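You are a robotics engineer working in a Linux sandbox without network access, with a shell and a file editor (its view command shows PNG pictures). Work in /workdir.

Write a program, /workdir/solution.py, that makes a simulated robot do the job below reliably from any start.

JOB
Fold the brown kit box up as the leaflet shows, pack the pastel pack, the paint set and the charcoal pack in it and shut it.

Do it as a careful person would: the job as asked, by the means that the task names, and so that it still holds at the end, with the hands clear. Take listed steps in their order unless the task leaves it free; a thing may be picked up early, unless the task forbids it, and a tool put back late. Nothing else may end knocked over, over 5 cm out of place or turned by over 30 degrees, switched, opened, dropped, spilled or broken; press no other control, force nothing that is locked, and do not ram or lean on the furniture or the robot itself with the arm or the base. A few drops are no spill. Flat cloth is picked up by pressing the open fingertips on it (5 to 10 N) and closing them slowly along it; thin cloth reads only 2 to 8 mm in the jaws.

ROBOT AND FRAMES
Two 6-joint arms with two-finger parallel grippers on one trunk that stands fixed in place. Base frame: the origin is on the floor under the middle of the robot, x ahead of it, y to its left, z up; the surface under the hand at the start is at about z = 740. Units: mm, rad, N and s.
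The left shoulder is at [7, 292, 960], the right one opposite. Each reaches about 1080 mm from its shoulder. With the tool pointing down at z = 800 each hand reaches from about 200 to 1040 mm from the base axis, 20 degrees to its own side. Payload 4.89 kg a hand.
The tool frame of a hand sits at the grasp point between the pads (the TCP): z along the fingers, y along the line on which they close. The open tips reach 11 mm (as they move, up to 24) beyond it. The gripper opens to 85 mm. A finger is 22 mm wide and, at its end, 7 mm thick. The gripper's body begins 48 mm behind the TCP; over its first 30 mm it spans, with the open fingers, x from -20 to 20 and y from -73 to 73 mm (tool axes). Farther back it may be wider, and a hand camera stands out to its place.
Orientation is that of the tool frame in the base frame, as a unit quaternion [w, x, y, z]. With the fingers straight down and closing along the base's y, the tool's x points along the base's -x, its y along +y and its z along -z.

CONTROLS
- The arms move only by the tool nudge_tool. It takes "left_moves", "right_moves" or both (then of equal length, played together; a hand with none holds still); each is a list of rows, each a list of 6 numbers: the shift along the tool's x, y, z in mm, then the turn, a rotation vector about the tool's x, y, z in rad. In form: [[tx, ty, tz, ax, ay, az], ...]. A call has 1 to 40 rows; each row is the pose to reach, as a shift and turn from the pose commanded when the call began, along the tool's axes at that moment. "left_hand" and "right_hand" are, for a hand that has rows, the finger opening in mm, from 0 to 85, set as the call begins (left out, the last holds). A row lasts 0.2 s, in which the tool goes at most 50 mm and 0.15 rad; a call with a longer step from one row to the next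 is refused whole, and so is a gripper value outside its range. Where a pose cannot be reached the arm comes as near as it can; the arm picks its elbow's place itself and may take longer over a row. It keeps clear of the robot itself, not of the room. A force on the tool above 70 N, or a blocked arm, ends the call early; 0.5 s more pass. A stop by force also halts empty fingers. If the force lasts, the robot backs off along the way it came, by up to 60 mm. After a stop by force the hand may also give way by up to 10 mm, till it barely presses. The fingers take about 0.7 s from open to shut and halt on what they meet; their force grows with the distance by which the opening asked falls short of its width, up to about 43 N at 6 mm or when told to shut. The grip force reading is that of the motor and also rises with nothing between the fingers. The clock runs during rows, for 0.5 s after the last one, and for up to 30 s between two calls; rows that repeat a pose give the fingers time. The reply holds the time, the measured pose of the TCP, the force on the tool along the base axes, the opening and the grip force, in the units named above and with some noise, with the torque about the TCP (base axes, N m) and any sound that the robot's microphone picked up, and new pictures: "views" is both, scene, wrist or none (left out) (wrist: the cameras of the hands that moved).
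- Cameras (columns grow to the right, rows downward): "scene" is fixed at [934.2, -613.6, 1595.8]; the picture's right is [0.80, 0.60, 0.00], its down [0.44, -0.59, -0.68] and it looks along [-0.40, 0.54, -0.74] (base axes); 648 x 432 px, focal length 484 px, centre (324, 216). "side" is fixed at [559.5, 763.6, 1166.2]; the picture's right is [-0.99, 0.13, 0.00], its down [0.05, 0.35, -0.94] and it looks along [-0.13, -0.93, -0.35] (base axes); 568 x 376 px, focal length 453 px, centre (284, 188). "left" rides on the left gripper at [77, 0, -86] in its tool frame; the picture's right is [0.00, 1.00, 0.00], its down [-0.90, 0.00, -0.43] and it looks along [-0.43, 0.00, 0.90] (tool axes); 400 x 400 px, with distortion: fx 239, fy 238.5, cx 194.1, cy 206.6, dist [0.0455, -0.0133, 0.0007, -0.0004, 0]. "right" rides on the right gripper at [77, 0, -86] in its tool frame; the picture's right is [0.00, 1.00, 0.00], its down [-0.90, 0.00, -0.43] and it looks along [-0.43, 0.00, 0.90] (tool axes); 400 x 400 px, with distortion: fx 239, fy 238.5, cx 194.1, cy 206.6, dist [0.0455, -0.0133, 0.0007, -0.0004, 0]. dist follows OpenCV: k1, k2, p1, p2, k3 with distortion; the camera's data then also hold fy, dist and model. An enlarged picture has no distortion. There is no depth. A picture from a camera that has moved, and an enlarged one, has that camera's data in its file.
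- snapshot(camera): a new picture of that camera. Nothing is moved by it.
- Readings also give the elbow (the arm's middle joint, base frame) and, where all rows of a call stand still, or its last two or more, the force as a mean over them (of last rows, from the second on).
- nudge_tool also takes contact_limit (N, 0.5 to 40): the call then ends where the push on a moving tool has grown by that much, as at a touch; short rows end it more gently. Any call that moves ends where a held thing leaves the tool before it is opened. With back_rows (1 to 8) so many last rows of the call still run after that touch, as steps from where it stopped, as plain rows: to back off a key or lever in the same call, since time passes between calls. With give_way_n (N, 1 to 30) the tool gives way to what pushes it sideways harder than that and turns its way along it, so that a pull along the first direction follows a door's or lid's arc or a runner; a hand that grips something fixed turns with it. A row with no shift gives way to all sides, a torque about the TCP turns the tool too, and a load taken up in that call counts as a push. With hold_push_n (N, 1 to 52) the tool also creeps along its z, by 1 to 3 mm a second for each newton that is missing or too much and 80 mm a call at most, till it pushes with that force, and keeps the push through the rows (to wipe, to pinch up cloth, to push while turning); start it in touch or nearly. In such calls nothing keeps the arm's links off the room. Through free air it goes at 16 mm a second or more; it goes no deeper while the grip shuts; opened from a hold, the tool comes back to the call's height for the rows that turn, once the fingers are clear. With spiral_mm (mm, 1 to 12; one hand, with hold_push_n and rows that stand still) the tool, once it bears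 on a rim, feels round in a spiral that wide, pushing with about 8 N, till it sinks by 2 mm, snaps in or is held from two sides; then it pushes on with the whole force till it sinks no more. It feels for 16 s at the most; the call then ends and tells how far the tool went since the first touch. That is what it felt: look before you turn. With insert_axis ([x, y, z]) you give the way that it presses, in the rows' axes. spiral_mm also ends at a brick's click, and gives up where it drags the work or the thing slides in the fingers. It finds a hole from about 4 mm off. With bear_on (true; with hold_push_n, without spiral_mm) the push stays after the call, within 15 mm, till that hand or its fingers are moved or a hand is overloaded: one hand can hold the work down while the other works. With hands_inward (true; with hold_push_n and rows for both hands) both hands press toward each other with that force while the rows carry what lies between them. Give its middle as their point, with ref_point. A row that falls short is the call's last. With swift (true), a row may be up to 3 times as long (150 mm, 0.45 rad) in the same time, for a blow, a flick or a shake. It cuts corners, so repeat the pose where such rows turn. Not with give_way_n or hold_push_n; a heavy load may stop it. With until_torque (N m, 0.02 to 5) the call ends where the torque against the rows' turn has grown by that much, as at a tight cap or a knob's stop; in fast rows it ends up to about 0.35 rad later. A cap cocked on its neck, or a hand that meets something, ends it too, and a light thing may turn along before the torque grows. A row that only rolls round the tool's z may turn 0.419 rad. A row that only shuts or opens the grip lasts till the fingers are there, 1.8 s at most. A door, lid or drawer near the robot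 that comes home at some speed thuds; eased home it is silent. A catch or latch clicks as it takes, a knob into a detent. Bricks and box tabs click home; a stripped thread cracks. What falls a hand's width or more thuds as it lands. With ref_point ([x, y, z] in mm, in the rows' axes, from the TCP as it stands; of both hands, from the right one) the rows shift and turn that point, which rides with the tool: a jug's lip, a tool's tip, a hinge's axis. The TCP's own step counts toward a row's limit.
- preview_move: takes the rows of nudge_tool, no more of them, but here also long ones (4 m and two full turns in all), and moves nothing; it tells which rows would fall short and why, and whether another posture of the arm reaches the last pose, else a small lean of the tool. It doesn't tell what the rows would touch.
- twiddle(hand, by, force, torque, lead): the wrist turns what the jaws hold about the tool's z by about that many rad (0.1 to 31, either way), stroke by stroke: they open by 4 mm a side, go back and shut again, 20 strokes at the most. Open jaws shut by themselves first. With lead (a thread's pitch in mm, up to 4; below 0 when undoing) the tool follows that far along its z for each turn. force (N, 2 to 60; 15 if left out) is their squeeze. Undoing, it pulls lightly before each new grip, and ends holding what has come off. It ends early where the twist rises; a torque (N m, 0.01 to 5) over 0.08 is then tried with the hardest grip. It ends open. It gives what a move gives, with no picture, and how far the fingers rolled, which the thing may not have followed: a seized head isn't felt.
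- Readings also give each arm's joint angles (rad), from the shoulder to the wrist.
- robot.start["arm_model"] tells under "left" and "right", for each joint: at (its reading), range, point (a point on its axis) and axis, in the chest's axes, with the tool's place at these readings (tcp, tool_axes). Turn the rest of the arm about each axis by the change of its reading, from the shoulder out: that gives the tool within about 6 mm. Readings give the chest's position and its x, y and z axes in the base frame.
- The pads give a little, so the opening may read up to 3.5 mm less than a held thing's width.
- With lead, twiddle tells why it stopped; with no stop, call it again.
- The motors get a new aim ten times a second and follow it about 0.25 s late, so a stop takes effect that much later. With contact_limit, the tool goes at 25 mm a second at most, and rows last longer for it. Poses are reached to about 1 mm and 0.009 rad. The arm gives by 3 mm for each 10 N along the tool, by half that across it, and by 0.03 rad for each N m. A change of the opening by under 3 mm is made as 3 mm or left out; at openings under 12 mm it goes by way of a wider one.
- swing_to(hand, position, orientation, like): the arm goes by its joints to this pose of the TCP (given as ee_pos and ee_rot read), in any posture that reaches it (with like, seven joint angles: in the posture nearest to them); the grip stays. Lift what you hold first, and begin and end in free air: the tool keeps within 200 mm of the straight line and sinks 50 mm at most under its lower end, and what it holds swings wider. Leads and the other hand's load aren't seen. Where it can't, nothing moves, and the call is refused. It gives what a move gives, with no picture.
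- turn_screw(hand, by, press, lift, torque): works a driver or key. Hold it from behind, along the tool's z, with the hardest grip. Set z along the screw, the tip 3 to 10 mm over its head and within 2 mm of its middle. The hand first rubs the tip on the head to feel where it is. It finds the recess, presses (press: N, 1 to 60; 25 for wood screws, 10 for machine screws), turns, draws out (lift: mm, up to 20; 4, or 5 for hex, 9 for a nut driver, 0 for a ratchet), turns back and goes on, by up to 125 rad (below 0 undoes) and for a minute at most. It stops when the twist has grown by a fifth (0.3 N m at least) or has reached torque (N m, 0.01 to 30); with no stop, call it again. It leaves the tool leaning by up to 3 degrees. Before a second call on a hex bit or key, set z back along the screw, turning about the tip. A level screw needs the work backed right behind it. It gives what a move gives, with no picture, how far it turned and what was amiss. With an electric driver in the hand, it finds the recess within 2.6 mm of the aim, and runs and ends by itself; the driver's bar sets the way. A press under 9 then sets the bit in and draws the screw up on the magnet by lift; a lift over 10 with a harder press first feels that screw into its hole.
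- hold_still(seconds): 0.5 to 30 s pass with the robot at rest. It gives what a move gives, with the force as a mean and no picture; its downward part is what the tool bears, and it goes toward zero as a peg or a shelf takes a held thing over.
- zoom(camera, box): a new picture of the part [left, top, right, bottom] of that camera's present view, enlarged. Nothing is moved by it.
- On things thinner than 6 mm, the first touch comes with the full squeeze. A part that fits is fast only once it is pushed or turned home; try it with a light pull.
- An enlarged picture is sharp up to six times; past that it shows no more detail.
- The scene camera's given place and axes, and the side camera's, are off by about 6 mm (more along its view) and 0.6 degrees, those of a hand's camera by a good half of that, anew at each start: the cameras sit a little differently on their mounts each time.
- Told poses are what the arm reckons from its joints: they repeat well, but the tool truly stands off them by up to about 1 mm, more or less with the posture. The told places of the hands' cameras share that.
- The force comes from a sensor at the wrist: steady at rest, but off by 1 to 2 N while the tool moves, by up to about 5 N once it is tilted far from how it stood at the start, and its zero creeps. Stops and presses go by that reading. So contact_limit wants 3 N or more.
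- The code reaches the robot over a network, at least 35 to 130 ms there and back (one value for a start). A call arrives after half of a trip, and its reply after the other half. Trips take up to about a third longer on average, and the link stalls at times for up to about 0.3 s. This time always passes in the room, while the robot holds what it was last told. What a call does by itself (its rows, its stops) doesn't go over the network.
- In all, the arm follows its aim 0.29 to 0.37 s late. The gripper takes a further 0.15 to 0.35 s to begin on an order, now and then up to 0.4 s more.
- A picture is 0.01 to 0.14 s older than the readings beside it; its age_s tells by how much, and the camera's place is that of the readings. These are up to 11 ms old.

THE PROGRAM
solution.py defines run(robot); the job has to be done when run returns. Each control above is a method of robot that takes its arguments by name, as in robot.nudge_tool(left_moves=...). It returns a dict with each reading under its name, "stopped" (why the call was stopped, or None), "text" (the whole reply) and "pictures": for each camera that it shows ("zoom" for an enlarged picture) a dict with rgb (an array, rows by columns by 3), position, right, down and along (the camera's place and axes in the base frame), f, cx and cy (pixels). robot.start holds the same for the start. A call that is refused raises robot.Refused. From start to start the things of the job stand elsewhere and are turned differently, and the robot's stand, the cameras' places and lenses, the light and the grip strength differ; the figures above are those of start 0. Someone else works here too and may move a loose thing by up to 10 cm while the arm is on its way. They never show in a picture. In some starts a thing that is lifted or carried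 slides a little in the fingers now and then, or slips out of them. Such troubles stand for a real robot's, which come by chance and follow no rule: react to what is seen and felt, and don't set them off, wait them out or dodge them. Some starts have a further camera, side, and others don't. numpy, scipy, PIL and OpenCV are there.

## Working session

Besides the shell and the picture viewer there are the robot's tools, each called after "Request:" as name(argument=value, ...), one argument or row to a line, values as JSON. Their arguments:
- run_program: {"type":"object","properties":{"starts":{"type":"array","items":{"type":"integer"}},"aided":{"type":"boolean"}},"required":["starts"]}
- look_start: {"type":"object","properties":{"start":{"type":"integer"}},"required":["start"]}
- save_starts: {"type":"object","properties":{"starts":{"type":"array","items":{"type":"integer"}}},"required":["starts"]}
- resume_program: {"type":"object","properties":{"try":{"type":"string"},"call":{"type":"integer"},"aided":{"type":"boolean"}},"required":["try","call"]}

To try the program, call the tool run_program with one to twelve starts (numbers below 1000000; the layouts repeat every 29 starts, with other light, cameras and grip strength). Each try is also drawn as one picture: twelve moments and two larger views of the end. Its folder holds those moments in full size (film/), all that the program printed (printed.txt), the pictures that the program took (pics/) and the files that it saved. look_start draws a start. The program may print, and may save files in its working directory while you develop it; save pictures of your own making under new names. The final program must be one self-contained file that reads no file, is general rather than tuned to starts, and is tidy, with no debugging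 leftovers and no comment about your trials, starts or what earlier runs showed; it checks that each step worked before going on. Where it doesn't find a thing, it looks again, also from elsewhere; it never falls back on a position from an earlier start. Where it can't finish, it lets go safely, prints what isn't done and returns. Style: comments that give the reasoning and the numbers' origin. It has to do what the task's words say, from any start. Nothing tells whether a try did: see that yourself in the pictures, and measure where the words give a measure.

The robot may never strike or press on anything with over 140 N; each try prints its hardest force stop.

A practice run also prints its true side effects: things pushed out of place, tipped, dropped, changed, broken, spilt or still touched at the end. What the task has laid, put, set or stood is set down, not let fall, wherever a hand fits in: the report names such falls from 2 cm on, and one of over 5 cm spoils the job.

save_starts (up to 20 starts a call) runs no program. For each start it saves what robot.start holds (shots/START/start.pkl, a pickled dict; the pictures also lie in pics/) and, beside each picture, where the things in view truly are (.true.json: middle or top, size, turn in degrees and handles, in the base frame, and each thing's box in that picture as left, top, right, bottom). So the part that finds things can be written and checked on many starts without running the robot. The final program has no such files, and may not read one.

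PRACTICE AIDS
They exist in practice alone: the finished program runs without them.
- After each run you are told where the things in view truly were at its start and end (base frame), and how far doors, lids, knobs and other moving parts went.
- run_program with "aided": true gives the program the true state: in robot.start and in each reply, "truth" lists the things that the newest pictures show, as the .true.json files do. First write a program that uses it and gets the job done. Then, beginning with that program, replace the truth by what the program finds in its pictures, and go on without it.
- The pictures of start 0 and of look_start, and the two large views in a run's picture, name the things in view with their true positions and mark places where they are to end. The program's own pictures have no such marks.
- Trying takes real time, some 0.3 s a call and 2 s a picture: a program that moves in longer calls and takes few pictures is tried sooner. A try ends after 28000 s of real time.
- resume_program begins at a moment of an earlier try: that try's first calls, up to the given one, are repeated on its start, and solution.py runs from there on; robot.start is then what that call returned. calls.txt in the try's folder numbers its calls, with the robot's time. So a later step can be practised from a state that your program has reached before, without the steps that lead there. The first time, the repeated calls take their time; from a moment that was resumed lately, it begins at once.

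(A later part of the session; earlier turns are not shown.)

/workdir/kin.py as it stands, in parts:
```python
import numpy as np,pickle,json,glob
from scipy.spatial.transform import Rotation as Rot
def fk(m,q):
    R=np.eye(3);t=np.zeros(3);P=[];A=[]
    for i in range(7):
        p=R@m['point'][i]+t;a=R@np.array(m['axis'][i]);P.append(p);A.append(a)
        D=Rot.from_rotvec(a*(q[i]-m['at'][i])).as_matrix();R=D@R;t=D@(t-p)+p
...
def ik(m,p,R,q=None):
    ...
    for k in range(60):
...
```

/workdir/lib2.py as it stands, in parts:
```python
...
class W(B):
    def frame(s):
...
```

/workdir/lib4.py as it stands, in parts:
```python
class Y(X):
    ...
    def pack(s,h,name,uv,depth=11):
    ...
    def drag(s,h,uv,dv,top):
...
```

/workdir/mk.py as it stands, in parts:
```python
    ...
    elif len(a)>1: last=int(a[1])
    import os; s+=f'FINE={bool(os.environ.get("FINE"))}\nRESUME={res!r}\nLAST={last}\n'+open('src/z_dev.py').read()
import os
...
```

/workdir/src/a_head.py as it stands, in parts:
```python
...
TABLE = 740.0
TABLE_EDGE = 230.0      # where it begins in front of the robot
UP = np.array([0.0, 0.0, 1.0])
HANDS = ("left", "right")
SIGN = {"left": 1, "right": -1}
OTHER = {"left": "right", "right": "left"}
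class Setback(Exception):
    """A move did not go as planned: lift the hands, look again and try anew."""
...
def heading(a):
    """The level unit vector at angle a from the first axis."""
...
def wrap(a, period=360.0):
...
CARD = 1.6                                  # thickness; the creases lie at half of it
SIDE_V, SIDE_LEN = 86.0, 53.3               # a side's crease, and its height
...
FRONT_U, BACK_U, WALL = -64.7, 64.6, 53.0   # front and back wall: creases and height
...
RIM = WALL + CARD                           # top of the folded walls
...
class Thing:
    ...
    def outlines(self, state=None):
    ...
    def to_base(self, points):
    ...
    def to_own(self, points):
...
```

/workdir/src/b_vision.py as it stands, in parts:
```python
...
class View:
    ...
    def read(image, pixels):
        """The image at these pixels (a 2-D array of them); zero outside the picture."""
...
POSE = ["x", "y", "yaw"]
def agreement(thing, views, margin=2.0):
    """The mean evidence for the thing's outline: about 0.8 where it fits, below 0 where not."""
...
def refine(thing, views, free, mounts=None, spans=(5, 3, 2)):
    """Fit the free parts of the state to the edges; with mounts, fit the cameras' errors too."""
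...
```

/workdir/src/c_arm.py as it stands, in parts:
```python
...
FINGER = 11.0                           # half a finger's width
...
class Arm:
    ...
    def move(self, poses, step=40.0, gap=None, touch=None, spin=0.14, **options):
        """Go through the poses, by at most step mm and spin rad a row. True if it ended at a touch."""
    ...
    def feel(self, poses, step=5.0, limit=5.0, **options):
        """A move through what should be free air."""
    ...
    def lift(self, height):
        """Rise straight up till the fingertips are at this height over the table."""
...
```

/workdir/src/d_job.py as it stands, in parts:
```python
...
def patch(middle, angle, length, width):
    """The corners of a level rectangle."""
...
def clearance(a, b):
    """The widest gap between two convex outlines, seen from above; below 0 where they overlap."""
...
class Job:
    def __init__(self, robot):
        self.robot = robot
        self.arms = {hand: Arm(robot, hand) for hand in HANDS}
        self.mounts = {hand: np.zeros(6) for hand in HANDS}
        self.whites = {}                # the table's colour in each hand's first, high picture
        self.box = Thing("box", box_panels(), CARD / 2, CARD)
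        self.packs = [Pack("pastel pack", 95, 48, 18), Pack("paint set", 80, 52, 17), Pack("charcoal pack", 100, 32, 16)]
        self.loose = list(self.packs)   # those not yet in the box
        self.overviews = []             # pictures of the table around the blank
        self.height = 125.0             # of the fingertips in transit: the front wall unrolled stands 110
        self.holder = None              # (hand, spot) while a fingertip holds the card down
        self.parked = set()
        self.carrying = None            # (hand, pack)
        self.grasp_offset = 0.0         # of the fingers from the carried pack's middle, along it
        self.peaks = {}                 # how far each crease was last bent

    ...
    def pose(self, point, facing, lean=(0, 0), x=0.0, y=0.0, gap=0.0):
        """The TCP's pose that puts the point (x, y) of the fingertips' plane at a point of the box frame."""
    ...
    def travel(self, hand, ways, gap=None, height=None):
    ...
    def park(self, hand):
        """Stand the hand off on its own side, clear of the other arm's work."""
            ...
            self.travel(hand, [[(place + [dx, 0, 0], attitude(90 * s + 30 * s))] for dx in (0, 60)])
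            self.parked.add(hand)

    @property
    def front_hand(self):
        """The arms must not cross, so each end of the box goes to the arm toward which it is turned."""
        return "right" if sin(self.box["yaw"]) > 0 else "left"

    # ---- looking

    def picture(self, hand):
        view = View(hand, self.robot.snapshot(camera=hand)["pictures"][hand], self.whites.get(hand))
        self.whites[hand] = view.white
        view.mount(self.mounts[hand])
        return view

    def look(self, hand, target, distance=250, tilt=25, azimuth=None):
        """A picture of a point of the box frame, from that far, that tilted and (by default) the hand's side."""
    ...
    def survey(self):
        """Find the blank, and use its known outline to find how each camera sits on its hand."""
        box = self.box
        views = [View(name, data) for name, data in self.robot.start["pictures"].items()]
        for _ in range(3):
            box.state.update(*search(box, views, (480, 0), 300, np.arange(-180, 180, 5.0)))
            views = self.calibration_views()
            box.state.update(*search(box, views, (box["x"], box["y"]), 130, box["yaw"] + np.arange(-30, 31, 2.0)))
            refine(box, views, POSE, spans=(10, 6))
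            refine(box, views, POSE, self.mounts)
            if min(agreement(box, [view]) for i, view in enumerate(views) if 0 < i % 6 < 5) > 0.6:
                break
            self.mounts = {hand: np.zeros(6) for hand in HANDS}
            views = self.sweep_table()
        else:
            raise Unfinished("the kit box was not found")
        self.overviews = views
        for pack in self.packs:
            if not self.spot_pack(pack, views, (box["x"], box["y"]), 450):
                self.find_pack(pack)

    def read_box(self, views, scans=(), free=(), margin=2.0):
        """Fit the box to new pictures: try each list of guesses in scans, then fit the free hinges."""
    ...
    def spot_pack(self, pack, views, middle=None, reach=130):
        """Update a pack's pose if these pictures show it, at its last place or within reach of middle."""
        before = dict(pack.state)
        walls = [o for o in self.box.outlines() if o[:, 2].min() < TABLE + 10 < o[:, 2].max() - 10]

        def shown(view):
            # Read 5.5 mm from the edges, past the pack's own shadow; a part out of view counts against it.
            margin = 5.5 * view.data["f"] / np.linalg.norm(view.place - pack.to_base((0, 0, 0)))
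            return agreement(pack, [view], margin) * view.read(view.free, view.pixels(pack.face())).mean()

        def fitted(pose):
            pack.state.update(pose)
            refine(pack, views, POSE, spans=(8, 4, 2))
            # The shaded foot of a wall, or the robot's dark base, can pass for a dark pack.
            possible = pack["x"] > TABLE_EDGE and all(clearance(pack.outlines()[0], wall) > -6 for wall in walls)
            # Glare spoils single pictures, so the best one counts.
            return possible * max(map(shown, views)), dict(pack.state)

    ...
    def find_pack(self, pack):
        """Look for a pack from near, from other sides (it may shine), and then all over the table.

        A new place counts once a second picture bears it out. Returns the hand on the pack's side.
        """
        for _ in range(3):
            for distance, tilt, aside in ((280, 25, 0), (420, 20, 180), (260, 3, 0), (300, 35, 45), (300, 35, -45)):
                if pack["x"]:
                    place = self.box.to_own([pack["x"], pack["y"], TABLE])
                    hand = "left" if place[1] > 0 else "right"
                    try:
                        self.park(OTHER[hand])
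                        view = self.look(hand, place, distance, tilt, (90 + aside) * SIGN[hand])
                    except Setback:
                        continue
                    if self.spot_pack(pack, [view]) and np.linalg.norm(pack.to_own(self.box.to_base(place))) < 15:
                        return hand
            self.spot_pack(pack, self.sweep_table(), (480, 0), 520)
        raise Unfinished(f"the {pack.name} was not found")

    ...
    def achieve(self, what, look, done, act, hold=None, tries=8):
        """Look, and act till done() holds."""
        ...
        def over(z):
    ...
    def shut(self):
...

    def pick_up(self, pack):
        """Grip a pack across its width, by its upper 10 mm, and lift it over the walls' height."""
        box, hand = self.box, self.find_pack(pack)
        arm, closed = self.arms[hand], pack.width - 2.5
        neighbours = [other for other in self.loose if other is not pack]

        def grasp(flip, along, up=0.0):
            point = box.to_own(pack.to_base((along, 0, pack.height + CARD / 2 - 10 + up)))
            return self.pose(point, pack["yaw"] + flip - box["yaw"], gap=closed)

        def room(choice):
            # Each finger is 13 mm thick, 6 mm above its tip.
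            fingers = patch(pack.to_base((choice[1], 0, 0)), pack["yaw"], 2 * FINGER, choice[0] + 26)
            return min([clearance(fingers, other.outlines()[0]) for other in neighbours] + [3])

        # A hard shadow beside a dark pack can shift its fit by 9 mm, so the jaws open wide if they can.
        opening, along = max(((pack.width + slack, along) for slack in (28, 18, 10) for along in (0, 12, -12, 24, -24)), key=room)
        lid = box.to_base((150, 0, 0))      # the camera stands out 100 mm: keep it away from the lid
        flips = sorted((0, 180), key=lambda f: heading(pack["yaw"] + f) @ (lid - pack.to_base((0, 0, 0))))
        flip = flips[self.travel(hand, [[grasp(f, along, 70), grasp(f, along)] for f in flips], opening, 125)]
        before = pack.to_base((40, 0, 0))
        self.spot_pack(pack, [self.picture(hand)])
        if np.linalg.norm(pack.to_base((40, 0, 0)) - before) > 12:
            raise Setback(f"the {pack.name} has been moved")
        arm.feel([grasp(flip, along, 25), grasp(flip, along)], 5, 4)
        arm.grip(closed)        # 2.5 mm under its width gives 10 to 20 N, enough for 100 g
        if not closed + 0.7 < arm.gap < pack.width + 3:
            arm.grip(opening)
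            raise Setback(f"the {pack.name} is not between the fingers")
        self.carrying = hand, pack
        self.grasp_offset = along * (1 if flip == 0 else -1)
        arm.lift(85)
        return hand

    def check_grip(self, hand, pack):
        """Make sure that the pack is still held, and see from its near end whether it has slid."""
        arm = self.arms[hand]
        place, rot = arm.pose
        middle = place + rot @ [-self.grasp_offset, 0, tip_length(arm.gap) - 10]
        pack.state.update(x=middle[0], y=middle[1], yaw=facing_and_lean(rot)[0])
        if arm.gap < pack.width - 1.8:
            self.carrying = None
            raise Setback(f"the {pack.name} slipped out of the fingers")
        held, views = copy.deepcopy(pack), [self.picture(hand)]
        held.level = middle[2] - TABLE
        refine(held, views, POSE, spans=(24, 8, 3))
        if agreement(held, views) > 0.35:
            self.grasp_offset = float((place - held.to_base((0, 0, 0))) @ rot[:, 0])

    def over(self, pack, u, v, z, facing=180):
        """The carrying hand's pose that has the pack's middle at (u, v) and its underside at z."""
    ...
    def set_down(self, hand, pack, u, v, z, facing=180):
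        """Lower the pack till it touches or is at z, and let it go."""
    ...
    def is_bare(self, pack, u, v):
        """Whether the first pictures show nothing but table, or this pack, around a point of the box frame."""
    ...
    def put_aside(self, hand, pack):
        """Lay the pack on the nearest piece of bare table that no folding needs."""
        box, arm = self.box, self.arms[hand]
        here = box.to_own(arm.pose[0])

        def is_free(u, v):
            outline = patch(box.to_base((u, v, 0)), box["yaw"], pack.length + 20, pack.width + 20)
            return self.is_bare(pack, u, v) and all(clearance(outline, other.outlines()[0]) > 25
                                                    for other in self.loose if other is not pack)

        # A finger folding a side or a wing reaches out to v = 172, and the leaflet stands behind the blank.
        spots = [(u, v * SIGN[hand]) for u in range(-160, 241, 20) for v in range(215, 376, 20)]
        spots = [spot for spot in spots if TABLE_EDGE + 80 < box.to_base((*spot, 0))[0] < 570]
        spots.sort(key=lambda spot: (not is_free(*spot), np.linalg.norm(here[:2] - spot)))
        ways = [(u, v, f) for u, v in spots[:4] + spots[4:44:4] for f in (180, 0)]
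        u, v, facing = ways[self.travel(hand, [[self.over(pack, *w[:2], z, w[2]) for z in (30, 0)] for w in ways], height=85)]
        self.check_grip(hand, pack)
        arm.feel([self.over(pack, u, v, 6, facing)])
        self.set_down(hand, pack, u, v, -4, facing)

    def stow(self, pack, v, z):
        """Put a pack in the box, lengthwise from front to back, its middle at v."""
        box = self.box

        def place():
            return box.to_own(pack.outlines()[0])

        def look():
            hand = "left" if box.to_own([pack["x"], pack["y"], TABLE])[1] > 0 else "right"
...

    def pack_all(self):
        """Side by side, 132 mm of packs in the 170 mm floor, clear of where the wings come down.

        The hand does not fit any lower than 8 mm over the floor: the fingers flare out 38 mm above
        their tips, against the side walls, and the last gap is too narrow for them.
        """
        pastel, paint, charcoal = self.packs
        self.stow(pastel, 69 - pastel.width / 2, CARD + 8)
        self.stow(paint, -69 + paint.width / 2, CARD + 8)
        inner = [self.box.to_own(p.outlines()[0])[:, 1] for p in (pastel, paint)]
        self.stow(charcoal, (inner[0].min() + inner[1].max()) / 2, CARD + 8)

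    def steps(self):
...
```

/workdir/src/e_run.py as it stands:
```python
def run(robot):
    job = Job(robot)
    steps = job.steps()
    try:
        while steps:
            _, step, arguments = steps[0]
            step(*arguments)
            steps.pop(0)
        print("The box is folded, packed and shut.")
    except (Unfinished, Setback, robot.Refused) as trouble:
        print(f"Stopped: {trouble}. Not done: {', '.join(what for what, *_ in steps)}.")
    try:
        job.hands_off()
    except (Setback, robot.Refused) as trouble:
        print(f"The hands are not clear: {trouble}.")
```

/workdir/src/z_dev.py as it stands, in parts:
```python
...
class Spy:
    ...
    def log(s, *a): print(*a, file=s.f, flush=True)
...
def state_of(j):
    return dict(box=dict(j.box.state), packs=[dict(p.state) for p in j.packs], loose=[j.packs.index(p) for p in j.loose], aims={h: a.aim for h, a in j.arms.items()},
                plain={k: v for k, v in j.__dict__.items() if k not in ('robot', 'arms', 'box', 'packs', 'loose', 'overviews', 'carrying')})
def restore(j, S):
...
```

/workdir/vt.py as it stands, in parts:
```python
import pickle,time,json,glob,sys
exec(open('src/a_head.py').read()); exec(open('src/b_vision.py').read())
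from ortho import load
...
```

```bash
cd /workdir && cp -r src src_044 && python3 - <<'EOF'
s=open('src/a_head.py').read()
s=s.replace("TABLE_EDGE = 230.0      # where it begins in front of the robot\n","")
open('src/a_head.py','w').write(s)
s=open('src/d_job.py').read()
def rep(a,b):
    global s
    assert s.count(a)==1,(s.count(a),a)
    s=s.replace(a,b)
rep("refine(box, views, POSE, self.mounts)","refine(box, views, POSE, self.mounts, (12, 8, 5, 3, 2))")
rep("""            # The shaded foot of a wall, or the robot's dark base, can pass for a dark pack.
            possible = pack["x"] > TABLE_EDGE and""","""            # The robot's dark base (within 200 mm) and the shaded foot of a wall can pass for a dark pack.
            possible = pack["x"] > 200 and""")
rep("if TABLE_EDGE + 80 < box.to_base((*spot, 0))[0] < 570]","if 310 < box.to_base((*spot, 0))[0] < 570]")
rep("if agreement(held, views) > 0.35:","if agreement(held, views, 6.0) > 0.35:")
rep("""        self.peaks = {} ""","""        self.fallen = {}                # pack: the hand that lost it, till it is known to lie flat
        self.peaks = {} """)
rep("""            self.carrying = None
            raise Setback(f"the {pack.name} slipped""","""            self.carrying, self.fallen[pack] = None, hand
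            raise Setback(f"the {pack.name} slipped""")
rep("""    # ---- looking
""","""    def place_of(self, pack):
        return self.box.to_own([pack["x"], pack["y"], TABLE])

    def hand_for(self, pack):
        return "left" if self.place_of(pack)[1] > 0 else "right"

    def walls(self):
        \"\"\"The outlines of the panels that rise from the table.\"\"\"
        return [o for o in self.box.outlines() if o[:, 2].min() < TABLE + 10 < o[:, 2].max() - 10]

    # ---- looking
""")
rep("""        before = dict(pack.state)
        walls = [o for o in self.box.outlines() if o[:, 2].min() < TABLE + 10 < o[:, 2].max() - 10]
""","""        before, walls = dict(pack.state), self.walls()
""")
rep("""                    place = self.box.to_own([pack["x"], pack["y"], TABLE])
                    hand = "left" if place[1] > 0 else "right"
""","""                    place, hand = self.place_of(pack), self.hand_for(pack)
""")
rep("""        neighbours = [other for other in self.loose if other is not pack]
""","""        obstacles = [other.outlines()[0] for other in self.packs if other is not pack] + self.walls()
""")
rep("""        def room(choice):
            # Each finger is 13 mm thick, 6 mm above its tip.
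            fingers = patch(pack.to_base((choice[1], 0, 0)), pack["yaw"], 2 * FINGER, choice[0] + 26)
            return min([clearance(fingers, other.outlines()[0]) for other in neighbours] + [3])

        # A hard shadow beside a dark pack can shift its fit by 9 mm, so the jaws open wide if they can.
        opening, along = max(((pack.width + slack, along) for slack in (28, 18, 10) for along in (0, 12, -12, 24, -24)), key=room)
""","""        def room(opening, along, across=0):
            # Each finger is 13 mm thick, 6 mm above its tip.
            fingers = patch(pack.to_base((along, across, 0)), pack["yaw"], 2 * FINGER, opening + 26)
            return min(clearance(fingers, obstacle) for obstacle in obstacles)

        # A hard shadow beside a dark pack can shift its fit by 9 mm, so the jaws open wide if they can.
        opening, along = max(((pack.width + slack, along) for slack in (28, 18, 10) for along in (0, 12, -12, 24, -24)),
                             key=lambda choice: min(room(*choice), 3))
        if room(opening, along) < 0:
            across = max((-30, 30), key=lambda across: room(opening, along, across))
            self.shift(pack, box.to_own(pack.to_base((0, across, 0))))
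            raise Setback(f"the {pack.name} had to be drawn clear")
""")
rep("""        self.carrying = hand, pack
""","""        self.carrying = hand, pack
        self.fallen.pop(pack, None)
""")
rep("""    def pick_up(self, pack):""","""    def drag(self, hand, start, end, height):
        \"\"\"Lower a fingertip at start, to this height or onto a pack, and draw it along to end.\"\"\"
        arm = self.arms[hand]

        def tip(point, z):
            return self.pose((*point[:2], z), 90 * SIGN[hand])

        self.park(OTHER[hand])
        self.travel(hand, [[tip(start, RIM + 12), tip(start, height), tip(end, height)]], gap=0)
        if arm.move([tip(start, height)], 4, touch=3):
            # The rubber grips a pack twice as well as the table does, so a light push takes it along.
            arm.move([tip(end, self.tip(hand)[2])], 2, hold_push_n=6)
            arm.aim = arm.pose
        else:
            arm.move([tip(end, height)], 4, touch=5)
        arm.lift(RIM + 15)

    def shift(self, pack, goal):
        \"\"\"Slide a pack that lies flat to a point of the box frame.\"\"\"
        self.drag(self.hand_for(pack), self.place_of(pack), goal, pack.height - 4)
        pack.state.update(zip("xy", self.box.to_base((*goal[:2], 0))))

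    def lay_flat(self, pack):
        \"\"\"A pack that fell on a side wall may lean on it or stand on edge: tip it over, away from the wall.

        The finger stays above the packs that lie flat.
        \"\"\"
        hand = self.fallen.pop(pack)
        s = SIGN[hand]
        if abs(self.place_of(pack)[1]) < SIDE_V + 100:
            for away in (s, -s):
                start = SIDE_V * s + (FINGER + 4) * away
                self.drag(hand, (2, start), (2, start + 55 * away), 0.8 * pack.width)

    def pick_up(self, pack):""")
old=s[s.index("    def stow(self, pack, v, z):"):s.index("    def pack_all")]
new='''    def carry_in(self, pack, v):
        """Put a pack in the box, lengthwise from front to back, its middle at v.

        The hand does not fit any lower than with the pack 8 mm over the floor: the fingers flare
        out 38 mm above their tips, against the side walls, and the last gap is too narrow for them.
        """
        hand, z = self.pick_up(pack), CARD + 8
        box, arm, s = self.box, self.arms[hand], SIGN[hand]
        u0, v0, _ = box.to_own(arm.pose[0])
        # Round the front of the lid, not over it: a low carry makes for a short fall.
        if abs(v0) > SIDE_V:
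            if u0 > 20 and abs(v0) < 190:
                arm.move([(box.to_base((u0, 190 * s, arm.aim[0][2] - TABLE)), arm.aim[1])], 20)
            self.travel(hand, [[self.over(pack, 2, 190 * s, 76)]], height=85)
        self.travel(hand, [[self.over(pack, 2, 0.85 * v, h) for h in (70, z)]], height=85)
        self.check_grip(hand, pack)
        arm.feel([self.over(pack, 2, 0.85 * v, 24)], 4, 4)
        arm.move([self.over(pack, 2, v, 22)], 3)
        self.set_down(hand, pack, 2, v, z)

    def stow(self, pack, slot):
        """Get a pack into its slot of the box's floor, and see it there."""
        box, slack = self.box, 12

        def goal():
            # A pack that lies askew has to keep farther from the side wall.
            most = 71 - np.ptp(box.to_own(pack.outlines()[0])[:, 1]) / 2
            return 2, np.clip(slot, -most, most)

        def done():
            # The flap comes down at u = -57, the wings at v = 77.
            u, v, _ = box.to_own(pack.outlines()[0]).T
            return (pack not in self.fallen and u.min() > -56 and u.max() < 62 and np.abs(v).max() < 75
                    and abs(self.place_of(pack)[1] - goal()[1]) < slack)

        def look():
            hand = self.hand_for(pack)
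            self.park(OTHER[hand])
            views = [self.look(hand, (0, 0, 20), 340, 6)]
            self.read_box(views, free=("back", "lid"))
            if pack not in self.fallen and not self.spot_pack(pack, views) and self.is_inside(pack):
                self.find_pack(pack)

        def act():
            nonlocal slack
            if pack in self.fallen:
                self.lay_flat(pack)
            elif self.is_inside(pack) and abs(wrap(pack["yaw"] - box["yaw"], 180)) < 25:
                self.shift(pack, goal())
                slack += 15     # another pack may be in its way, and there is room for two layers
            else:
                self.carry_in(pack, slot)

        self.achieve(f"packing the {pack.name}", look, done, act, tries=12)
        self.loose.remove(pack)

'''
s=s.replace(old,new)
rep('''        """Side by side, 132 mm of packs in the 170 mm floor, clear of where the wings come down.

        The hand does not fit any lower than 8 mm over the floor: the fingers flare out 38 mm above
        their tips, against the side walls, and the last gap is too narrow for them.
        """
        pastel, paint, charcoal = self.packs
        self.stow(pastel, 69 - pastel.width / 2, CARD + 8)
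        self.stow(paint, -69 + paint.width / 2, CARD + 8)
        inner = [self.box.to_own(p.outlines()[0])[:, 1] for p in (pastel, paint)]
        self.stow(charcoal, (inner[0].min() + inner[1].max()) / 2, CARD + 8)
''','''        """Side by side, 132 mm of packs in the 170 mm floor, clear of where the wings come down."""
        pastel, paint, charcoal = self.packs
        self.stow(pastel, 69 - pastel.width / 2)
        self.stow(paint, -69 + paint.width / 2)
        inner = [self.box.to_own(p.outlines()[0])[:, 1] for p in (pastel, paint)]
        self.stow(charcoal, (inner[0].min() + inner[1].max()) / 2)
''')
rep("""    def walls(self):""","""    def is_inside(self, pack):
        return (np.abs(self.place_of(pack)[:2]) < (BACK_U, SIDE_V)).all()

    def walls(self):""")
open('src/d_job.py','w').write(s)
s=open('src/z_dev.py').read()
s=s.replace("'overviews', 'carrying')","'overviews', 'carrying', 'fallen')")
open('src/z_dev.py','w').write(s)
EOF
sed -n 60,140p mock.py
```

```text
        (k,rows),=kw.items(); h=k.split('_')[0]; _,_,w=s.run_rows(h,rows,s.g[h])
        bad={a:round(w[a]) for a in('elbow','roll','body','arm','ik') if w[a]<0}
        if bad: s.fails.append((h[0],s.who()[0],bad))
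        return {'text':'would fall short' if bad else 'ok','every row is in reach':not bad}
    def nudge_tool(s,**kw):
        h='left' if 'left_moves' in kw else 'right'; rows=kw[h+'_moves']; who=s.who(); s.fails=[]
        assert 1<=len(rows)<=40
        a=np.vstack([np.zeros(6),rows]); assert np.linalg.norm(np.diff(a[:,:3],axis=0),axis=1).max()<=50
        if h+'_hand' in kw:
            g=kw[h+'_hand']; assert 0<=g<=85; s.g[h]=6 if who[0]=='pinch_front' and g==2 else 1.5 if who[0]=='raise_lid' and g==0 else g+1.5 if who[0]=='pick_up' else g
        s.q[h],s.P[h],w=s.run_rows(h,rows,s.g[h]); s.F[h]=np.array([0,0,kw.get('hold_push_n',0)])
        for a,b in w.items():
            key=(who[0],a); s.worst[key]=min(s.worst.get(key,1e9),b)
        z=s.P[h][0][2]+s.P[h][1][2,2]*tip_length(s.g[h])-TABLE
        if 'contact_limit' in kw and z<-3 and who[0]=='fold':
            s.P[h]=(s.P[h][0]-z*UP,s.P[h][1]); return s.reply('as much as was asked')
        return s.reply()
    def hold_still(s,**kw): return s.reply()
GUARD=0
import os
LIM={'elbow':0,'roll':0,'body':0,'arm':0,'grip':-10,'leaf':12,'ik':0}
if os.environ.get('W'): LIM.update(elbow=12,body=20,arm=15,leaf=25,roll=0)
SHIFT=eval(os.environ.get('SHIFT','(0,0,0)'))
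import builtins
print=lambda *a,**k: builtins.print(*a,**k) if k else None
class Dry(Job):
    def picture(self,hand): return None
    def read_box(self,*a,**k): pass
    def spot_pack(self,*a,**k): return True
    def check_grip(self,*a): pass
    def recover(self): raise Unfinished(str(self.robot.fails))
    def survey(self):
        T=self.robot.T; t=T['brown kit box']; self.box.state.update(x=t['centre'][0]+SHIFT[0],y=t['centre'][1]+SHIFT[1],yaw=t['yaw']+90+SHIFT[2])
        for p in self.packs: t=T[p.name]; p.state.update(x=t['centre'][0],y=t['centre'][1],yaw=t['yaw'])
        self.calibration_views()
    def make_room(self,outlines):
        try: Job.make_room(self,outlines)
        except Setback as e:
            if 'aside' not in str(e): raise
            self.robot.notes.append('aside')
            if self.last_hold: self.hold(*self.last_hold)
    last_hold=None
    def achieve(self,what,look,done,act,hold=None,**k): self.last_hold=hold; Job.achieve(self,what,look,done,act,hold,**k)
    def is_bare(self,*a): return True
def one(n,verbose=False):
    r=Mock(n); r.notes=[]; j=Dry(r); out=[]
    for what,step,args in j.steps():
        try: step(*args)
        except (Unfinished,Setback) as e:
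            out.append(f'FAIL[{r.fails[0] if r.fails else e}]'); j.holder=None; j.carrying=None; j.hands_off()
            if 'front' in what: j.box.state.update(front=90.,top=88.,inner=92.)
            if 'raising the lid' in what: j.box.state.update(back=39.,lid=11.); j.height=245.
    lim=LIM
    out+=[f'{w}.{a}={v:.0f}' for (w,a),v in r.worst.items() if v<lim[a]]
    t=r.T['brown kit box']; return f"{n} {t['centre'][:2]} {t['yaw']+90:.0f} {r.notes} "+' '.join(out)
if __name__=='__main__':
    import multiprocessing as mp
    with mp.Pool(2) as p:
        for l in p.imap(one,[int(a) for a in sys.argv[1:]] or range(29)): print(l[:700],flush=True)
```

```bash
cd /workdir && python3 - <<'EOF'
s=open('src/d_job.py').read()
def rep(a,b):
    global s
    assert s.count(a)==1,(s.count(a),a)
    s=s.replace(a,b)
rep("""        obstacles = [other.outlines()[0] for other in self.packs if other is not pack] + self.walls()
""","""        low = [other.outlines()[0] for other in self.packs if other is not pack] + self.walls()
        high = [outline for outline in box.outlines() if outline[:, 2].max() > TABLE + 70]
""")
rep("""        def room(opening, along, across=0):
            # Each finger is 13 mm thick, 6 mm above its tip.
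            fingers = patch(pack.to_base((along, across, 0)), pack["yaw"], 2 * FINGER, opening + 26)
            return min(clearance(fingers, obstacle) for obstacle in obstacles)
""","""        def room(opening, along, shift=0):
            # Each finger is 13 mm thick, 6 mm above its tip; the gripper's body begins 70 mm up.
            middle = pack.to_base((along, 0, 0)) + shift
            fingers, body = patch(middle, pack["yaw"], 2 * FINGER, opening + 26), patch(middle, pack["yaw"], 40, 146)
            return min([clearance(fingers, o) for o in low] + [clearance(body, o) for o in high])
""")
rep("""            across = max((-30, 30), key=lambda across: room(opening, along, across))
            self.shift(pack, box.to_own(pack.to_base((0, across, 0))))
""","""            shift = max((30 * heading(a) for a in range(0, 360, 30)), key=lambda shift: room(opening, along, shift))
            self.shift(pack, box.to_own(pack.to_base((0, 0, 0)) + shift))
""")
open('src/d_job.py','w').write(s)
s=open('mock.py').read()
s=s.replace("    def is_bare(self,*a): return True\n","""    def is_bare(self,*a): return True
    def shift(self,*a): self.robot.notes.append('SHIFT'); Job.shift(self,*a)
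    def pack_all(self):
        if os.environ.get('RAKE'):
            for h in HANDS:
                p=self.packs[0]; st=dict(p.state); p.state.update(x=self.box['x'],y=self.box['y']); self.fallen[p]=h; self.lay_flat(p); p.state.update(st)
        Job.pack_all(self)
""")
open('mock.py','w').write(s)
EOF
export OMP_NUM_THREADS=1; RAKE=1 python3 mock.py | awk 'NF>5 && !/\] *$/ || /SHIFT/'
cat > x2.py <<'EOF'

def experiment(job, spy):
    Job.is_bare = lambda *a: True
    plan = PLAN
    check = Job.check_grip
    real = Job.carry_in
    def carry(self, pack, v):
        todo = plan.get(pack.name)
        if not todo: return real(self, pack, v)
        d = todo.pop(0)
        hand = self.pick_up(pack); s = SIGN[hand]; arm = self.arms[hand]
        self.travel(hand, [[self.over(pack, 2, 190 * s, 76)]], height=85)
        self.travel(hand, [[self.over(pack, 2, (SIDE_V + d) * s, 76)]], height=85)
        arm.move([arm.aim] * 4, gap=pack.width + 6)
        spy.snapshot(camera='scene'); t = spy.T[pack.name]
        spy.log(f'DROP {pack.name} d={d}', self.box.to_own(t['centre']), 'yaw', round(wrap(t['yaw'] - self.box['yaw'], 180)), 'tilt', t.get('tilt'))
        self.travel(hand, [[self.over(pack, 2, 0.85 * v, 70)]], gap=pack.width - 2.5, height=85)
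        self.check_grip(hand, pack)
    Job.carry_in = carry
    def told(name):
        fn = getattr(Job, name)
        def w(self, pack, *a):
            fn(self, pack, *a); spy.snapshot(camera='scene'); t = spy.T[pack.name]
            spy.log(f'AFTER {name} {pack.name}', self.box.to_own(t['centre']), 'yaw', round(wrap(t['yaw'] - self.box['yaw'], 180)), 'tilt', t.get('tilt'))
        setattr(Job, name, w)
    told('lay_flat'); told('shift')
    job.pack_all(); job.shut()
EOF
(echo 'PLAN = {"pastel pack": [18, 10, 4, -6], "paint set": [22, 13, -15], "charcoal pack": [12, 5, -8]}'; cat x2.py) > x3.py; X=x3.py python3 mk.py res 044_start30 9
```

```text
18 [367.0, -23.0] -6 [] fold.body=-0
runs/044_start30 call 390
```

Request:
resume_program(
  try="044_start30",
  call=390,
  aided=true,
)

```text
start 30: the program ran to its end; ended at 1204 s after 292 calls; force stops 0; side effects: kit pastels was dropped, not set down; pastel pack was let fall 7 cm into its place; picture: runs/045_start30/film.png
truly, at the start (base frame, mm): brown kit box middle [376.0, 52.0, 741.0], turned -71.0 degrees; pastel pack middle [361.0, 372.0, 749.0], turned 74.0 degrees; brown kit box inside top [378.0, 52.0, 742.0], turned -71.0 degrees; paint set middle [306.0, -174.0, 748.0], turned 86.0 degrees; charcoal pack middle [456.0, -159.0, 748.0], turned -75.0 degrees; leaflet middle [802.0, 117.0, 873.0], turned -84.0 degrees; brown kit box right lid wing middle [582.0, 13.0, 741.0], turned to 0.0 degrees (shut 90.0, open 0.0); brown kit box left lid wing middle [516.0, 208.0, 741.0], turned to 0.0 degrees (shut 90.0, open 0.0); brown kit box lid flap middle [625.0, 136.0, 741.0], turned to -0.0 degrees (shut 90.0, open 0.0); brown kit box right back ear middle [498.0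, -25.0, 741.0], turned to 0.0 degrees (shut 90.0, open 0.0); brown kit box lid middle [546.0, 109.0, 741.0], turned to 0.0 degrees (shut 90.0, open 0.0); brown kit box right side middle [413.0, -55.0, 741.0], turned to -0.0 degrees (shut 90.0, open 0.0); brown kit box left back ear middle [426.0, 187.0, 741.0], turned to 0.0 degrees (shut 90.0, open 0.0); brown kit box back wall middle [463.0, 81.0, 741.0], turned to -0.0 degrees (shut 90.0, open 0.0); brown kit box right front ear middle [326.0, -84.0, 741.0], turned to -0.0 degrees (shut 90.0, open 0.0)
truly, at the end (base frame, mm): brown kit box middle [350.0, 33.0, 741.0], turned -71.0 degrees; pastel pack middle [305.0, 162.0, 749.0], turned -161.0 degrees; brown kit box inside top [351.0, 34.0, 742.0], turned -71.0 degrees; paint set middle [306.0, -174.0, 748.0], turned 86.0 degrees; charcoal pack middle [456.0, -159.0, 748.0], turned -75.0 degrees; brown kit box left lid wing middle [448.0, 152.0, 837.0], turned to 97.1 degrees (shut 90.0, open 0.0); brown kit box lid flap middle [521.0, 93.0, 890.0], turned to 47.2 degrees (shut 90.0, open 0.0); brown kit box lid middle [487.0, 81.0, 821.0], turned to 10.5 degrees (shut 90.0, open 0.0); brown kit box right lid wing middle [501.0, 1.0, 837.0], turned to 97.0 degrees (shut 90.0, open 0.0); brown kit box right side middle [378.0, -48.0, 768.0], turned to 89.1 degrees (shut 90.0, open 0.0); brown kit box left back ear middle [390.0, 108.0, 767.0], turned to 88.7 degrees (shut 90.0, open 0.0); brown kit box left side middle [322.0, 114.0, 768.0], turned to 91.4 degrees (shut 90.0, open 0.0); brown kit box right front ear middle [309.0, -41.0, 768.0], turned to 89.6 degrees (shut 90.0, open 0.0); brown kit box right back ear middle [429.0, -1.0, 768.0], turned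 to 86.0 degrees (shut 90.0, open 0.0); brown kit box back wall middle [430.0, 61.0, 758.0], turned to 39.3 degrees (shut 90.0, open 0.0); brown kit box wall top middle [290.0, 13.0, 794.0], turned to 82.9 degrees (shut 90.0, open 0.0)
truly, parts that move: brown kit box right lid wing turns from 90 (shut) to 0 (open) degrees: 0 at the start, 0 to 164.1 on the way, 97 at the end; brown kit box left lid wing turns from 90 (shut) to 0 (open) degrees: 0 at the start, 0 to 164.1 on the way, 97.1 at the end; brown kit box lid flap turns from 90 (shut) to 0 (open) degrees: -0 at the start, -0 to 115.1 on the way, 47.2 at the end; brown kit box right back ear turns from 90 (shut) to 0 (open) degrees: 0 at the start, -11.6 to 146.2 on the way, 86 at the end; brown kit box lid turns from 90 (shut) to 0 (open) degrees: 0 at the start, 0 to 25.4 on the way, 10.5 at the end; brown kit box right side turns from 90 (shut) to 0 (open) degrees: -0 at the start, -0 to 143.4 on the way, 89.1 at the end; brown kit box left back ear turns from 90 (shut) to 0 (open) degrees: 0 at the start, -12.8 to 144.6 on the way, 88.7 at the end; brown kit box back wall turns from 90 (shut) to 0 (open) degrees: -0 at the start, -0.3 to 65 on the way, 39.3 at the end
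packing the pastel pack: the pastel pack slipped out of the fingers
packing the pastel pack: the pastel pack slipped out of the fingers
packing the pastel pack: the left hand met something
packing the pastel pack: the left hand met something
packing the pastel pack: the left hand met something
packing the pastel pack: the left hand met something
packing the pastel pack: the left hand met something
packing the pastel pack: the left hand met something
packing the pastel pack: the left hand met something
packing the pastel pack: the left hand met something
FAILED experiment Unfinished('packing the pastel pack')
```

```bash
cd /workdir; grep -v preview runs/045_start30/log.txt | grep "^DROP\|^AFTER\|^SETB\|drag\|pick_up\|find_pack" | sed -E 's/fron=.*rwing=[^ ]* //' | cut -c1-220 | head -70
```

```text
LOOK #396 t786 find_pack   cpu0.0 box(345,37,19) dpos [-0.6 -1.9] dyaw 0.6 fron=90/90 top=88/83 inne=92/96 back=38/39 lid=11/11 flap=46/47 lside=90/89 lfear=90/90 lbear=86/86 lwing=96/97 rside=90/89 rfear=90/90 rbear=87/
  #398 t789 l travel:565<travel:637<pick_up:1315 tip[122.7 311.2  86.1] F[-0.1 -0.4 -1. ] g75.9   
  #400 t793 l feel:516<pick_up:1320<carry:1592 tip[121.6 310.6  15.8] F[-0.3 -0.1 -0.7] g75.9   
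  #401 t795 l grip:520<pick_up:1321<carry:1592 tip[121.7 310.5   8.9] F[-0.6 -0.1  0.7] g48.1   
  #402 t796 l lift:530<pick_up:1328<carry:1592 tip[121.5 311.   87.2] F[-0.2 -0.3 -1.8] g48.1   | pastel pack=361,372,827,74,0
DROP pastel pack d=18 [ -2.6 147.4   9. ] yaw 0 tilt 180
SETBACK #412 t808 the pastel pack slipped out of the fingers
  #430 t834 l travel:565<travel:637<drag:1263 tip[  2.2 101.1  66.4] F[-0.2 -0.3 -0.9] g0.0   
  #431 t836 l drag:1264<lay_flat:1287<act:1432 tip[  2.5 100.7  38.5] F[-0.2 -0.3 -0.9] g0.0   
  #432 t840 l drag:1269<lay_flat:1287<act:1432 tip[  2.7 155.6  38.7] F[-0.2 -0.3 -1. ] g0.0   
  #433 t841 l lift:530<drag:1270<lay_flat:1287 tip[  2.6 155.6  69.8] F[-0.3 -0.2 -1.2] g0.0   
  #436 t846 l travel:565<travel:637<drag:1263 tip[ 1.2 71.6 66.5] F[-0.2 -0.  -0.7] g0.0   
  #437 t848 l drag:1264<lay_flat:1287<act:1432 tip[ 2.3 70.6 38.4] F[-0.4 -0.1 -0.6] g0.0   
  #438 t852 l drag:1269<lay_flat:1287<act:1432 tip[ 2.5 15.7 38.1] F[-0.3  0.2 -0.9] g0.0   
  #439 t853 l lift:530<drag:1270<lay_flat:1287 tip[ 2.4 15.6 69.2] F[-0.3 -0.3 -1.3] g0.0   
AFTER lay_flat pastel pack [ -2.3 147.9   9. ] yaw 0 tilt 180
LOOK #447 t860 find_pack   cpu0.1 box(345,37,19) dpos [-0.8 -1.3] dyaw -0.4 paste d[ 0.3 -0.8] 1 tilt 180
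  #449 t864 l travel:565<travel:637<pick_up:1315 tip[ -2.2 146.7  86.3] F[-0.2 -0.  -0.8] g76.4   
  #451 t868 l feel:516<pick_up:1320<carry:1592 tip[ -1.9 146.2  16.1] F[-0.1 -0.2 -0.8] g76.4   
  #452 t870 l grip:520<pick_up:1321<carry:1592 tip[ -1.9 146.3   9. ] F[-0.4 -0.3 -0.8] g48.1   | pastel pack=296,175,749,-161,180
  #453 t872 l lift:530<pick_up:1328<carry:1592 tip[ -1.8 146.2  87.2] F[-0.4 -0.3 -1.6] g48.1   | pastel pack=296,175,827,-161,180
DROP pastel pack d=10 [  1.8 131.6   9. ] yaw 0 tilt 0
SETBACK #463 t881 the pastel pack slipped out of the fingers
  #481 t906 l travel:565<travel:637<drag:1263 tip[  1.6 101.8  66.1] F[-0.3 -0.1 -0.2] g0.0   
  #482 t909 l drag:1264<lay_flat:1287<act:1432 tip[  2.2 100.1  39. ] F[-0.5  0.3 -0.8] g0.0   
  #483 t912 l drag:1269<lay_flat:1287<act:1432 tip[  2.4 155.2  38.9] F[-0.6 -0.1 -1.3] g0.0   
  #484 t913 l lift:530<drag:1270<lay_flat:1287 tip[  1.6 155.   70. ] F[-0.4 -0.1 -1.2] g0.0   
  #487 t918 l travel:565<travel:637<drag:1263 tip[ 2.4 70.8 66.1] F[-0.3  0.1 -0.8] g0.0   
  #488 t920 l drag:1264<lay_flat:1287<act:1432 tip[ 2.4 70.5 38.5] F[-0.7 -0.1 -0.5] g0.0   
  #489 t924 l drag:1269<lay_flat:1287<act:1432 tip[ 2.3 15.6 38.4] F[-0.8  0.3 -1.1] g0.0   
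  #490 t925 l lift:530<drag:1270<lay_flat:1287 tip[ 1.5 15.5 69.5] F[-0.6 -0.3 -1.1] g0.0   
AFTER lay_flat pastel pack [  1.7 131.8   9. ] yaw 0 tilt 0
LOOK #498 t932 find_pack   cpu0.0 box(345,37,19) dpos [-0.7 -1.3] dyaw -0.4 paste d[ 0.2 -1.6] 0
  #500 t936 l travel:565<travel:637<pick_up:1315 tip[ 25.  131.1  81.1] F[-0.5  0.1 -0.7] g58.0   
  #502 t940 l feel:516<pick_up:1320<carry:1592 tip[ 26.2 129.5  15.8] F[-0.6  0.4 -0.5] g58.0 STOP in row 15 (left hand): the force on the tool changed by as much as was asked; the   | box=347,36,741,-71,0 left back ear=
SETBACK #502 t940 the left hand met something
LOOK #521 t966 find_pack   cpu0.0 box(346,34,19) dpos [-0.6 -2.3] dyaw -0.1 fron=90/90 top=88/83 inne=92/96 back=37/39 lid=12/10 flap=46/47 lside=90/90 lfear=90/90 lbear=86/87 lwing=96/97 rside=90/89 rfear=90/90 rbear=87
  #523 t970 l travel:565<travel:637<pick_up:1315 tip[  2.4 134.6  80.9] F[-0.6 -0.2 -0.3] g58.0   
  #525 t974 l feel:516<pick_up:1320<carry:1592 tip[  2.2 132.7  15.1] F[-0.5  0.4 -0.5] g58.0 STOP in row 14 (left hand): the force on the tool changed by as much as was asked; the   | left back ear=88 left side=91
SETBACK #525 t974 the left hand met something
LOOK #544 t1000 find_pack   cpu0.0 box(347,33,19) dpos [-0.4 -2.6] dyaw 0.0 fron=90/90 top=88/83 inne=92/96 back=37/39 lid=13/10 flap=46/47 lside=90/91 lfear=90/90 lbear=86/88 lwing=96/97 rside=90/89 rfear=90/90 rbear=87
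  #546 t1004 l travel:565<travel:637<pick_up:1315 tip[  3.  134.4  80.9] F[-0.7 -0.1 -0.5] g58.0   
  #548 t1008 l feel:516<pick_up:1320<carry_in:1392 tip[  2.5 133.8  14.6] F[-0.3 -0.1 -0.7] g58.0 STOP in row 14 (left hand): the force on the tool changed by as much as was asked; the   
SETBACK #548 t1008 the left hand met something
LOOK #567 t1034 find_pack   cpu0.1 box(347,33,19) dpos [-0.2 -3.1] dyaw 0.2 fron=90/90 top=88/83 inne=92/96 back=38/39 lid=12/10 flap=46/47 lside=90/91 lfear=90/90 lbear=86/89 lwing=96/97 rside=90/89 rfear=90/90 rbear=87
  #569 t1038 l travel:565<travel:637<pick_up:1315 tip[  3.2 134.8  81.3] F[-0.4 -0.2 -0.4] g58.0   
  #571 t1042 l feel:516<pick_up:1320<carry_in:1392 tip[  3.1 134.   14. ] F[-0.6  0.   0. ] g58.0 STOP in row 15 (left hand): the force on the tool changed by as much as was asked; the   | box=348,35,741,-71,0
SETBACK #571 t1042 the left hand met something
LOOK #590 t1068 find_pack   cpu0.0 box(348,32,19) dpos [-0.4 -2.5] dyaw 0.4 fron=90/90 top=88/83 inne=92/96 back=37/39 lid=13/10 flap=46/47 lside=90/91 lfear=90/90 lbear=86/89 lwing=96/97 rside=90/89 rfear=90/90 rbear=87
  #592 t1072 l travel:565<travel:637<pick_up:1315 tip[  2.8 135.5  81. ] F[-0.6 -0.1 -0.6] g58.0   
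  #594 t1076 l feel:516<pick_up:1320<carry_in:1392 tip[  3.9 133.6  14.1] F[-0.3 -0.1 -0.7] g58.0 STOP in row 14 (left hand): the force on the tool changed by as much as was asked; the   | box=349,35,741,-71,0
SETBACK #594 t1076 the left hand met something
LOOK #613 t1101 find_pack   cpu0.0 box(349,32,20) dpos [-0.3 -2.9] dyaw 0.7 fron=90/90 top=88/83 inne=92/96 back=38/39 lid=12/10 flap=46/47 lside=90/91 lfear=90/90 lbear=86/89 lwing=96/97 rside=90/89 rfear=90/90 rbear=87
  #615 t1106 l travel:565<travel:637<pick_up:1315 tip[  2.4 135.6  82.4] F[-0.4 -0.2 -0.2] g66.0   
  #617 t1110 l feel:516<pick_up:1320<carry_in:1392 tip[  2.8 135.5  15.6] F[-0.4 -0.3 -0.5] g66.0 STOP in row 14 (left hand): the force on the tool changed by as much as was asked; the   | box=349,34,741,-71,0
SETBACK #617 t1110 the left hand met something
LOOK #636 t1135 find_pack   cpu0.0 box(349,32,20) dpos [ 0.  -2.5] dyaw 0.6 fron=90/90 top=88/83 inne=92/96 back=37/39 lid=12/10 flap=46/47 lside=90/91 lfear=90/90 lbear=86/89 lwing=96/97 rside=90/89 rfear=90/90 rbear=87
  #638 t1139 l travel:565<travel:637<pick_up:1315 tip[  1.8 136.9  82.4] F[-0.4 -0.1 -0.4] g66.0   
  #640 t1143 l feel:516<pick_up:1320<carry_in:1392 tip[  3.  136.   15.5] F[-0.2 -0.2 -0.5] g66.0 STOP in row 14 (left hand): the force on the tool changed by as much as was asked; the   
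SETBACK #640 t1143 the left hand met something
LOOK #659 t1169 find_pack   cpu0.0 box(349,31,20) dpos [ 0. -3.] dyaw 0.6 fron=90/90 top=88/83 inne=92/96 back=37/39 lid=13/10 flap=46/47 lside=90/91 lfear=90/90 lbear=86/89 lwing=96/97 rside=90/89 rfear=90/90 rbear=87/8
  #661 t1173 l travel:565<travel:637<pick_up:1315 tip[  3.  136.9  82.5] F[-0.5 -0.3 -0.2] g66.0   
  #663 t1177 l feel:516<pick_up:1320<carry_in:1392 tip[  2.4 136.7  15.1] F[-0.4 -0.3 -0.1] g66.0 STOP in row 14 (left hand): the force on the tool changed by as much as was asked; the   | box=350,33,741,-71,0
SETBACK #663 t1177 the left hand met something
```

View /workdir/runs/045_start30/film.png

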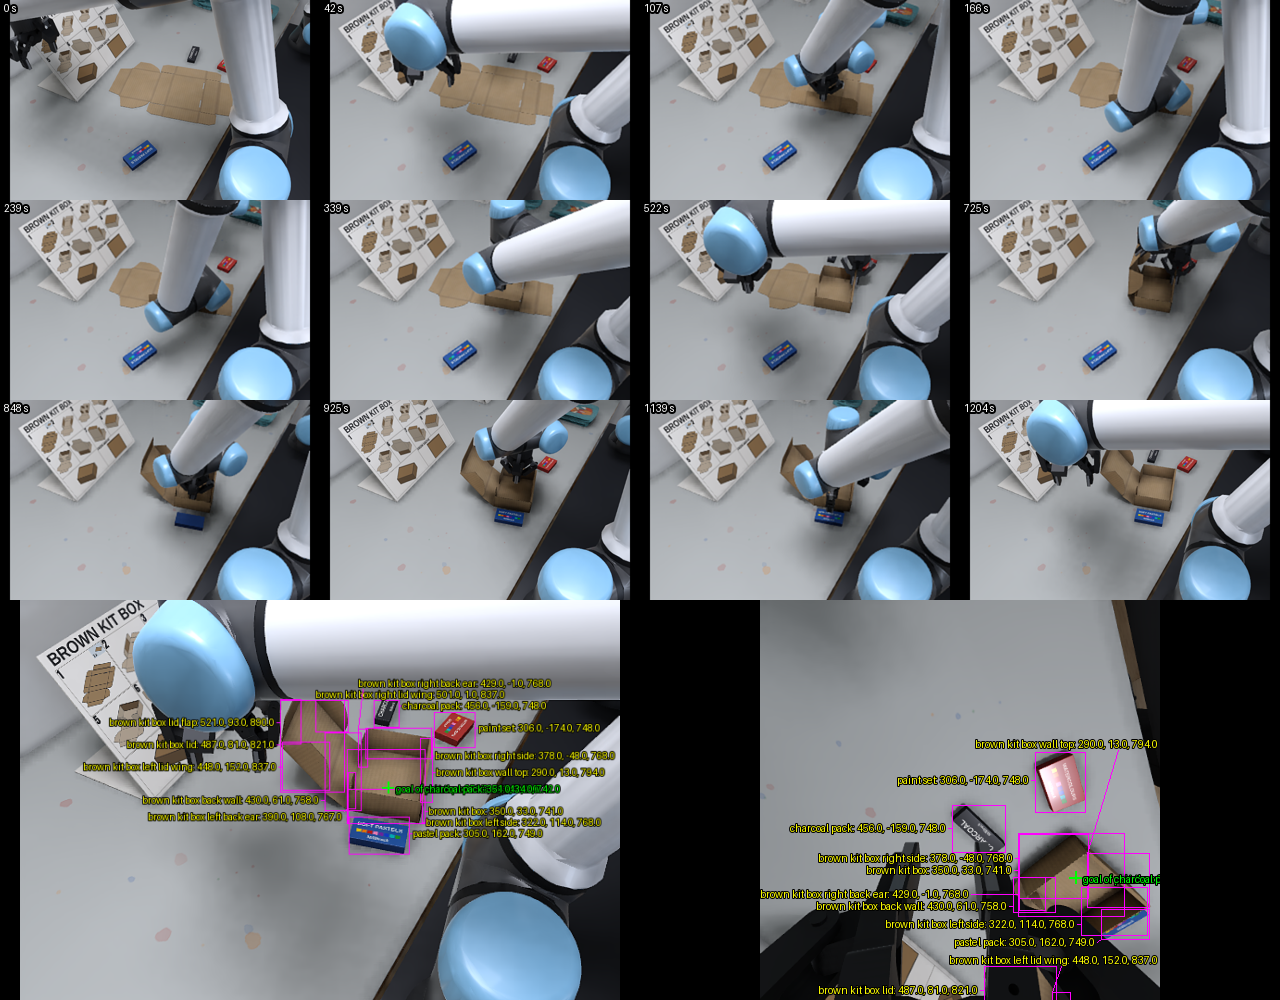

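```bash
cd /workdir && python3 - <<'EOF'
s=open('src/d_job.py').read()
def rep(a,b):
    global s
    assert s.count(a)==1,(s.count(a),a)
    s=s.replace(a,b)
old=s[s.index("    def pick_up(self, pack):"):s.index("        lid = box.to_base((150, 0, 0))")]
new='''    def choose_grasp(self, pack):
        """The jaws' opening, and their place along the pack. One that is hemmed in is drawn clear first."""
        packs = [other.outlines()[0] for other in self.packs if other is not pack]
        lid = [outline for outline in self.box.outlines() if outline[:, 2].max() > TABLE + 70]

        def room(opening, along, shift=0):
            # A finger is 13 mm thick near its tip and 26 at the walls' height; above that comes the body.
            middle = pack.to_base((along, 0, 0)) + shift
            return min(clearance(patch(middle, pack["yaw"], *size), obstacle) for size, obstacles in (
                ((22, opening + 26), packs), ((26, opening + 52), self.walls()), ((40, 146), lid)) for obstacle in obstacles)

        # A hard shadow beside a dark pack can shift its fit by 9 mm, so the jaws open wide if they can.
        wanted = 8 * self.snags[pack]
        choice = max(((pack.width + slack, along) for slack in (28, 18, 10) for along in (0, 12, -12, 24, -24)),
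                     key=lambda choice: min(room(*choice), wanted + 3))
        if room(*choice) < wanted:
            self.snags[pack] = 0
            shift = max((30 * heading(a) for a in range(0, 360, 30)), key=lambda shift: room(*choice, shift))
            self.shift(pack, self.box.to_own(pack.to_base((0, 0, 0)) + shift))
            raise Setback(f"the {pack.name} had to be drawn clear")
        return choice

    def pick_up(self, pack):
        """Grip a pack across its width, by its upper 10 mm, and lift it over the walls' height."""
        box, hand = self.box, self.find_pack(pack)
        arm, closed = self.arms[hand], pack.width - 2.5
        opening, along = self.choose_grasp(pack)

        def grasp(flip, up=0.0):
            point = box.to_own(pack.to_base((along, 0, pack.height + CARD / 2 - 10 + up)))
            return self.pose(point, pack["yaw"] + flip - box["yaw"], gap=closed)

'''
s=s.replace(old,new)
rep("[[grasp(f, along, 70), grasp(f, along)] for f in flips]","[[grasp(f, 70), grasp(f)] for f in flips]")
rep("""        arm.feel([grasp(flip, along, 25), grasp(flip, along)], 5, 4)
""","""        if arm.move([grasp(flip, 25), grasp(flip)], 5, touch=4):
            self.snags[pack] += 1
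            raise Setback(f"the hand met something beside the {pack.name}")
""")
rep("""        self.peaks = {} ""","""        self.snags = dict.fromkeys(self.packs, 0)       # how often the hand was stopped on its way to each
        self.peaks = {} """)
open('src/d_job.py','w').write(s)
s=open('src/z_dev.py').read()
s=s.replace("'carrying', 'fallen')","'carrying', 'fallen', 'snags')")
open('src/z_dev.py','w').write(s)
EOF
export OMP_NUM_THREADS=1; RAKE=1 python3 mock.py | awk 'NF>5 && !/\] *$/ || /SHIFT/'
(echo 'PLAN = {"pastel pack": [8, 3, -6], "paint set": [25, 2, -15], "charcoal pack": [12, 4, -8]}'; cat x2.py) > x3.py; X=x3.py python3 mk.py res 044_start30 9
```

```text
18 [367.0, -23.0] -6 [] fold.body=-0
runs/044_start30 call 390
```

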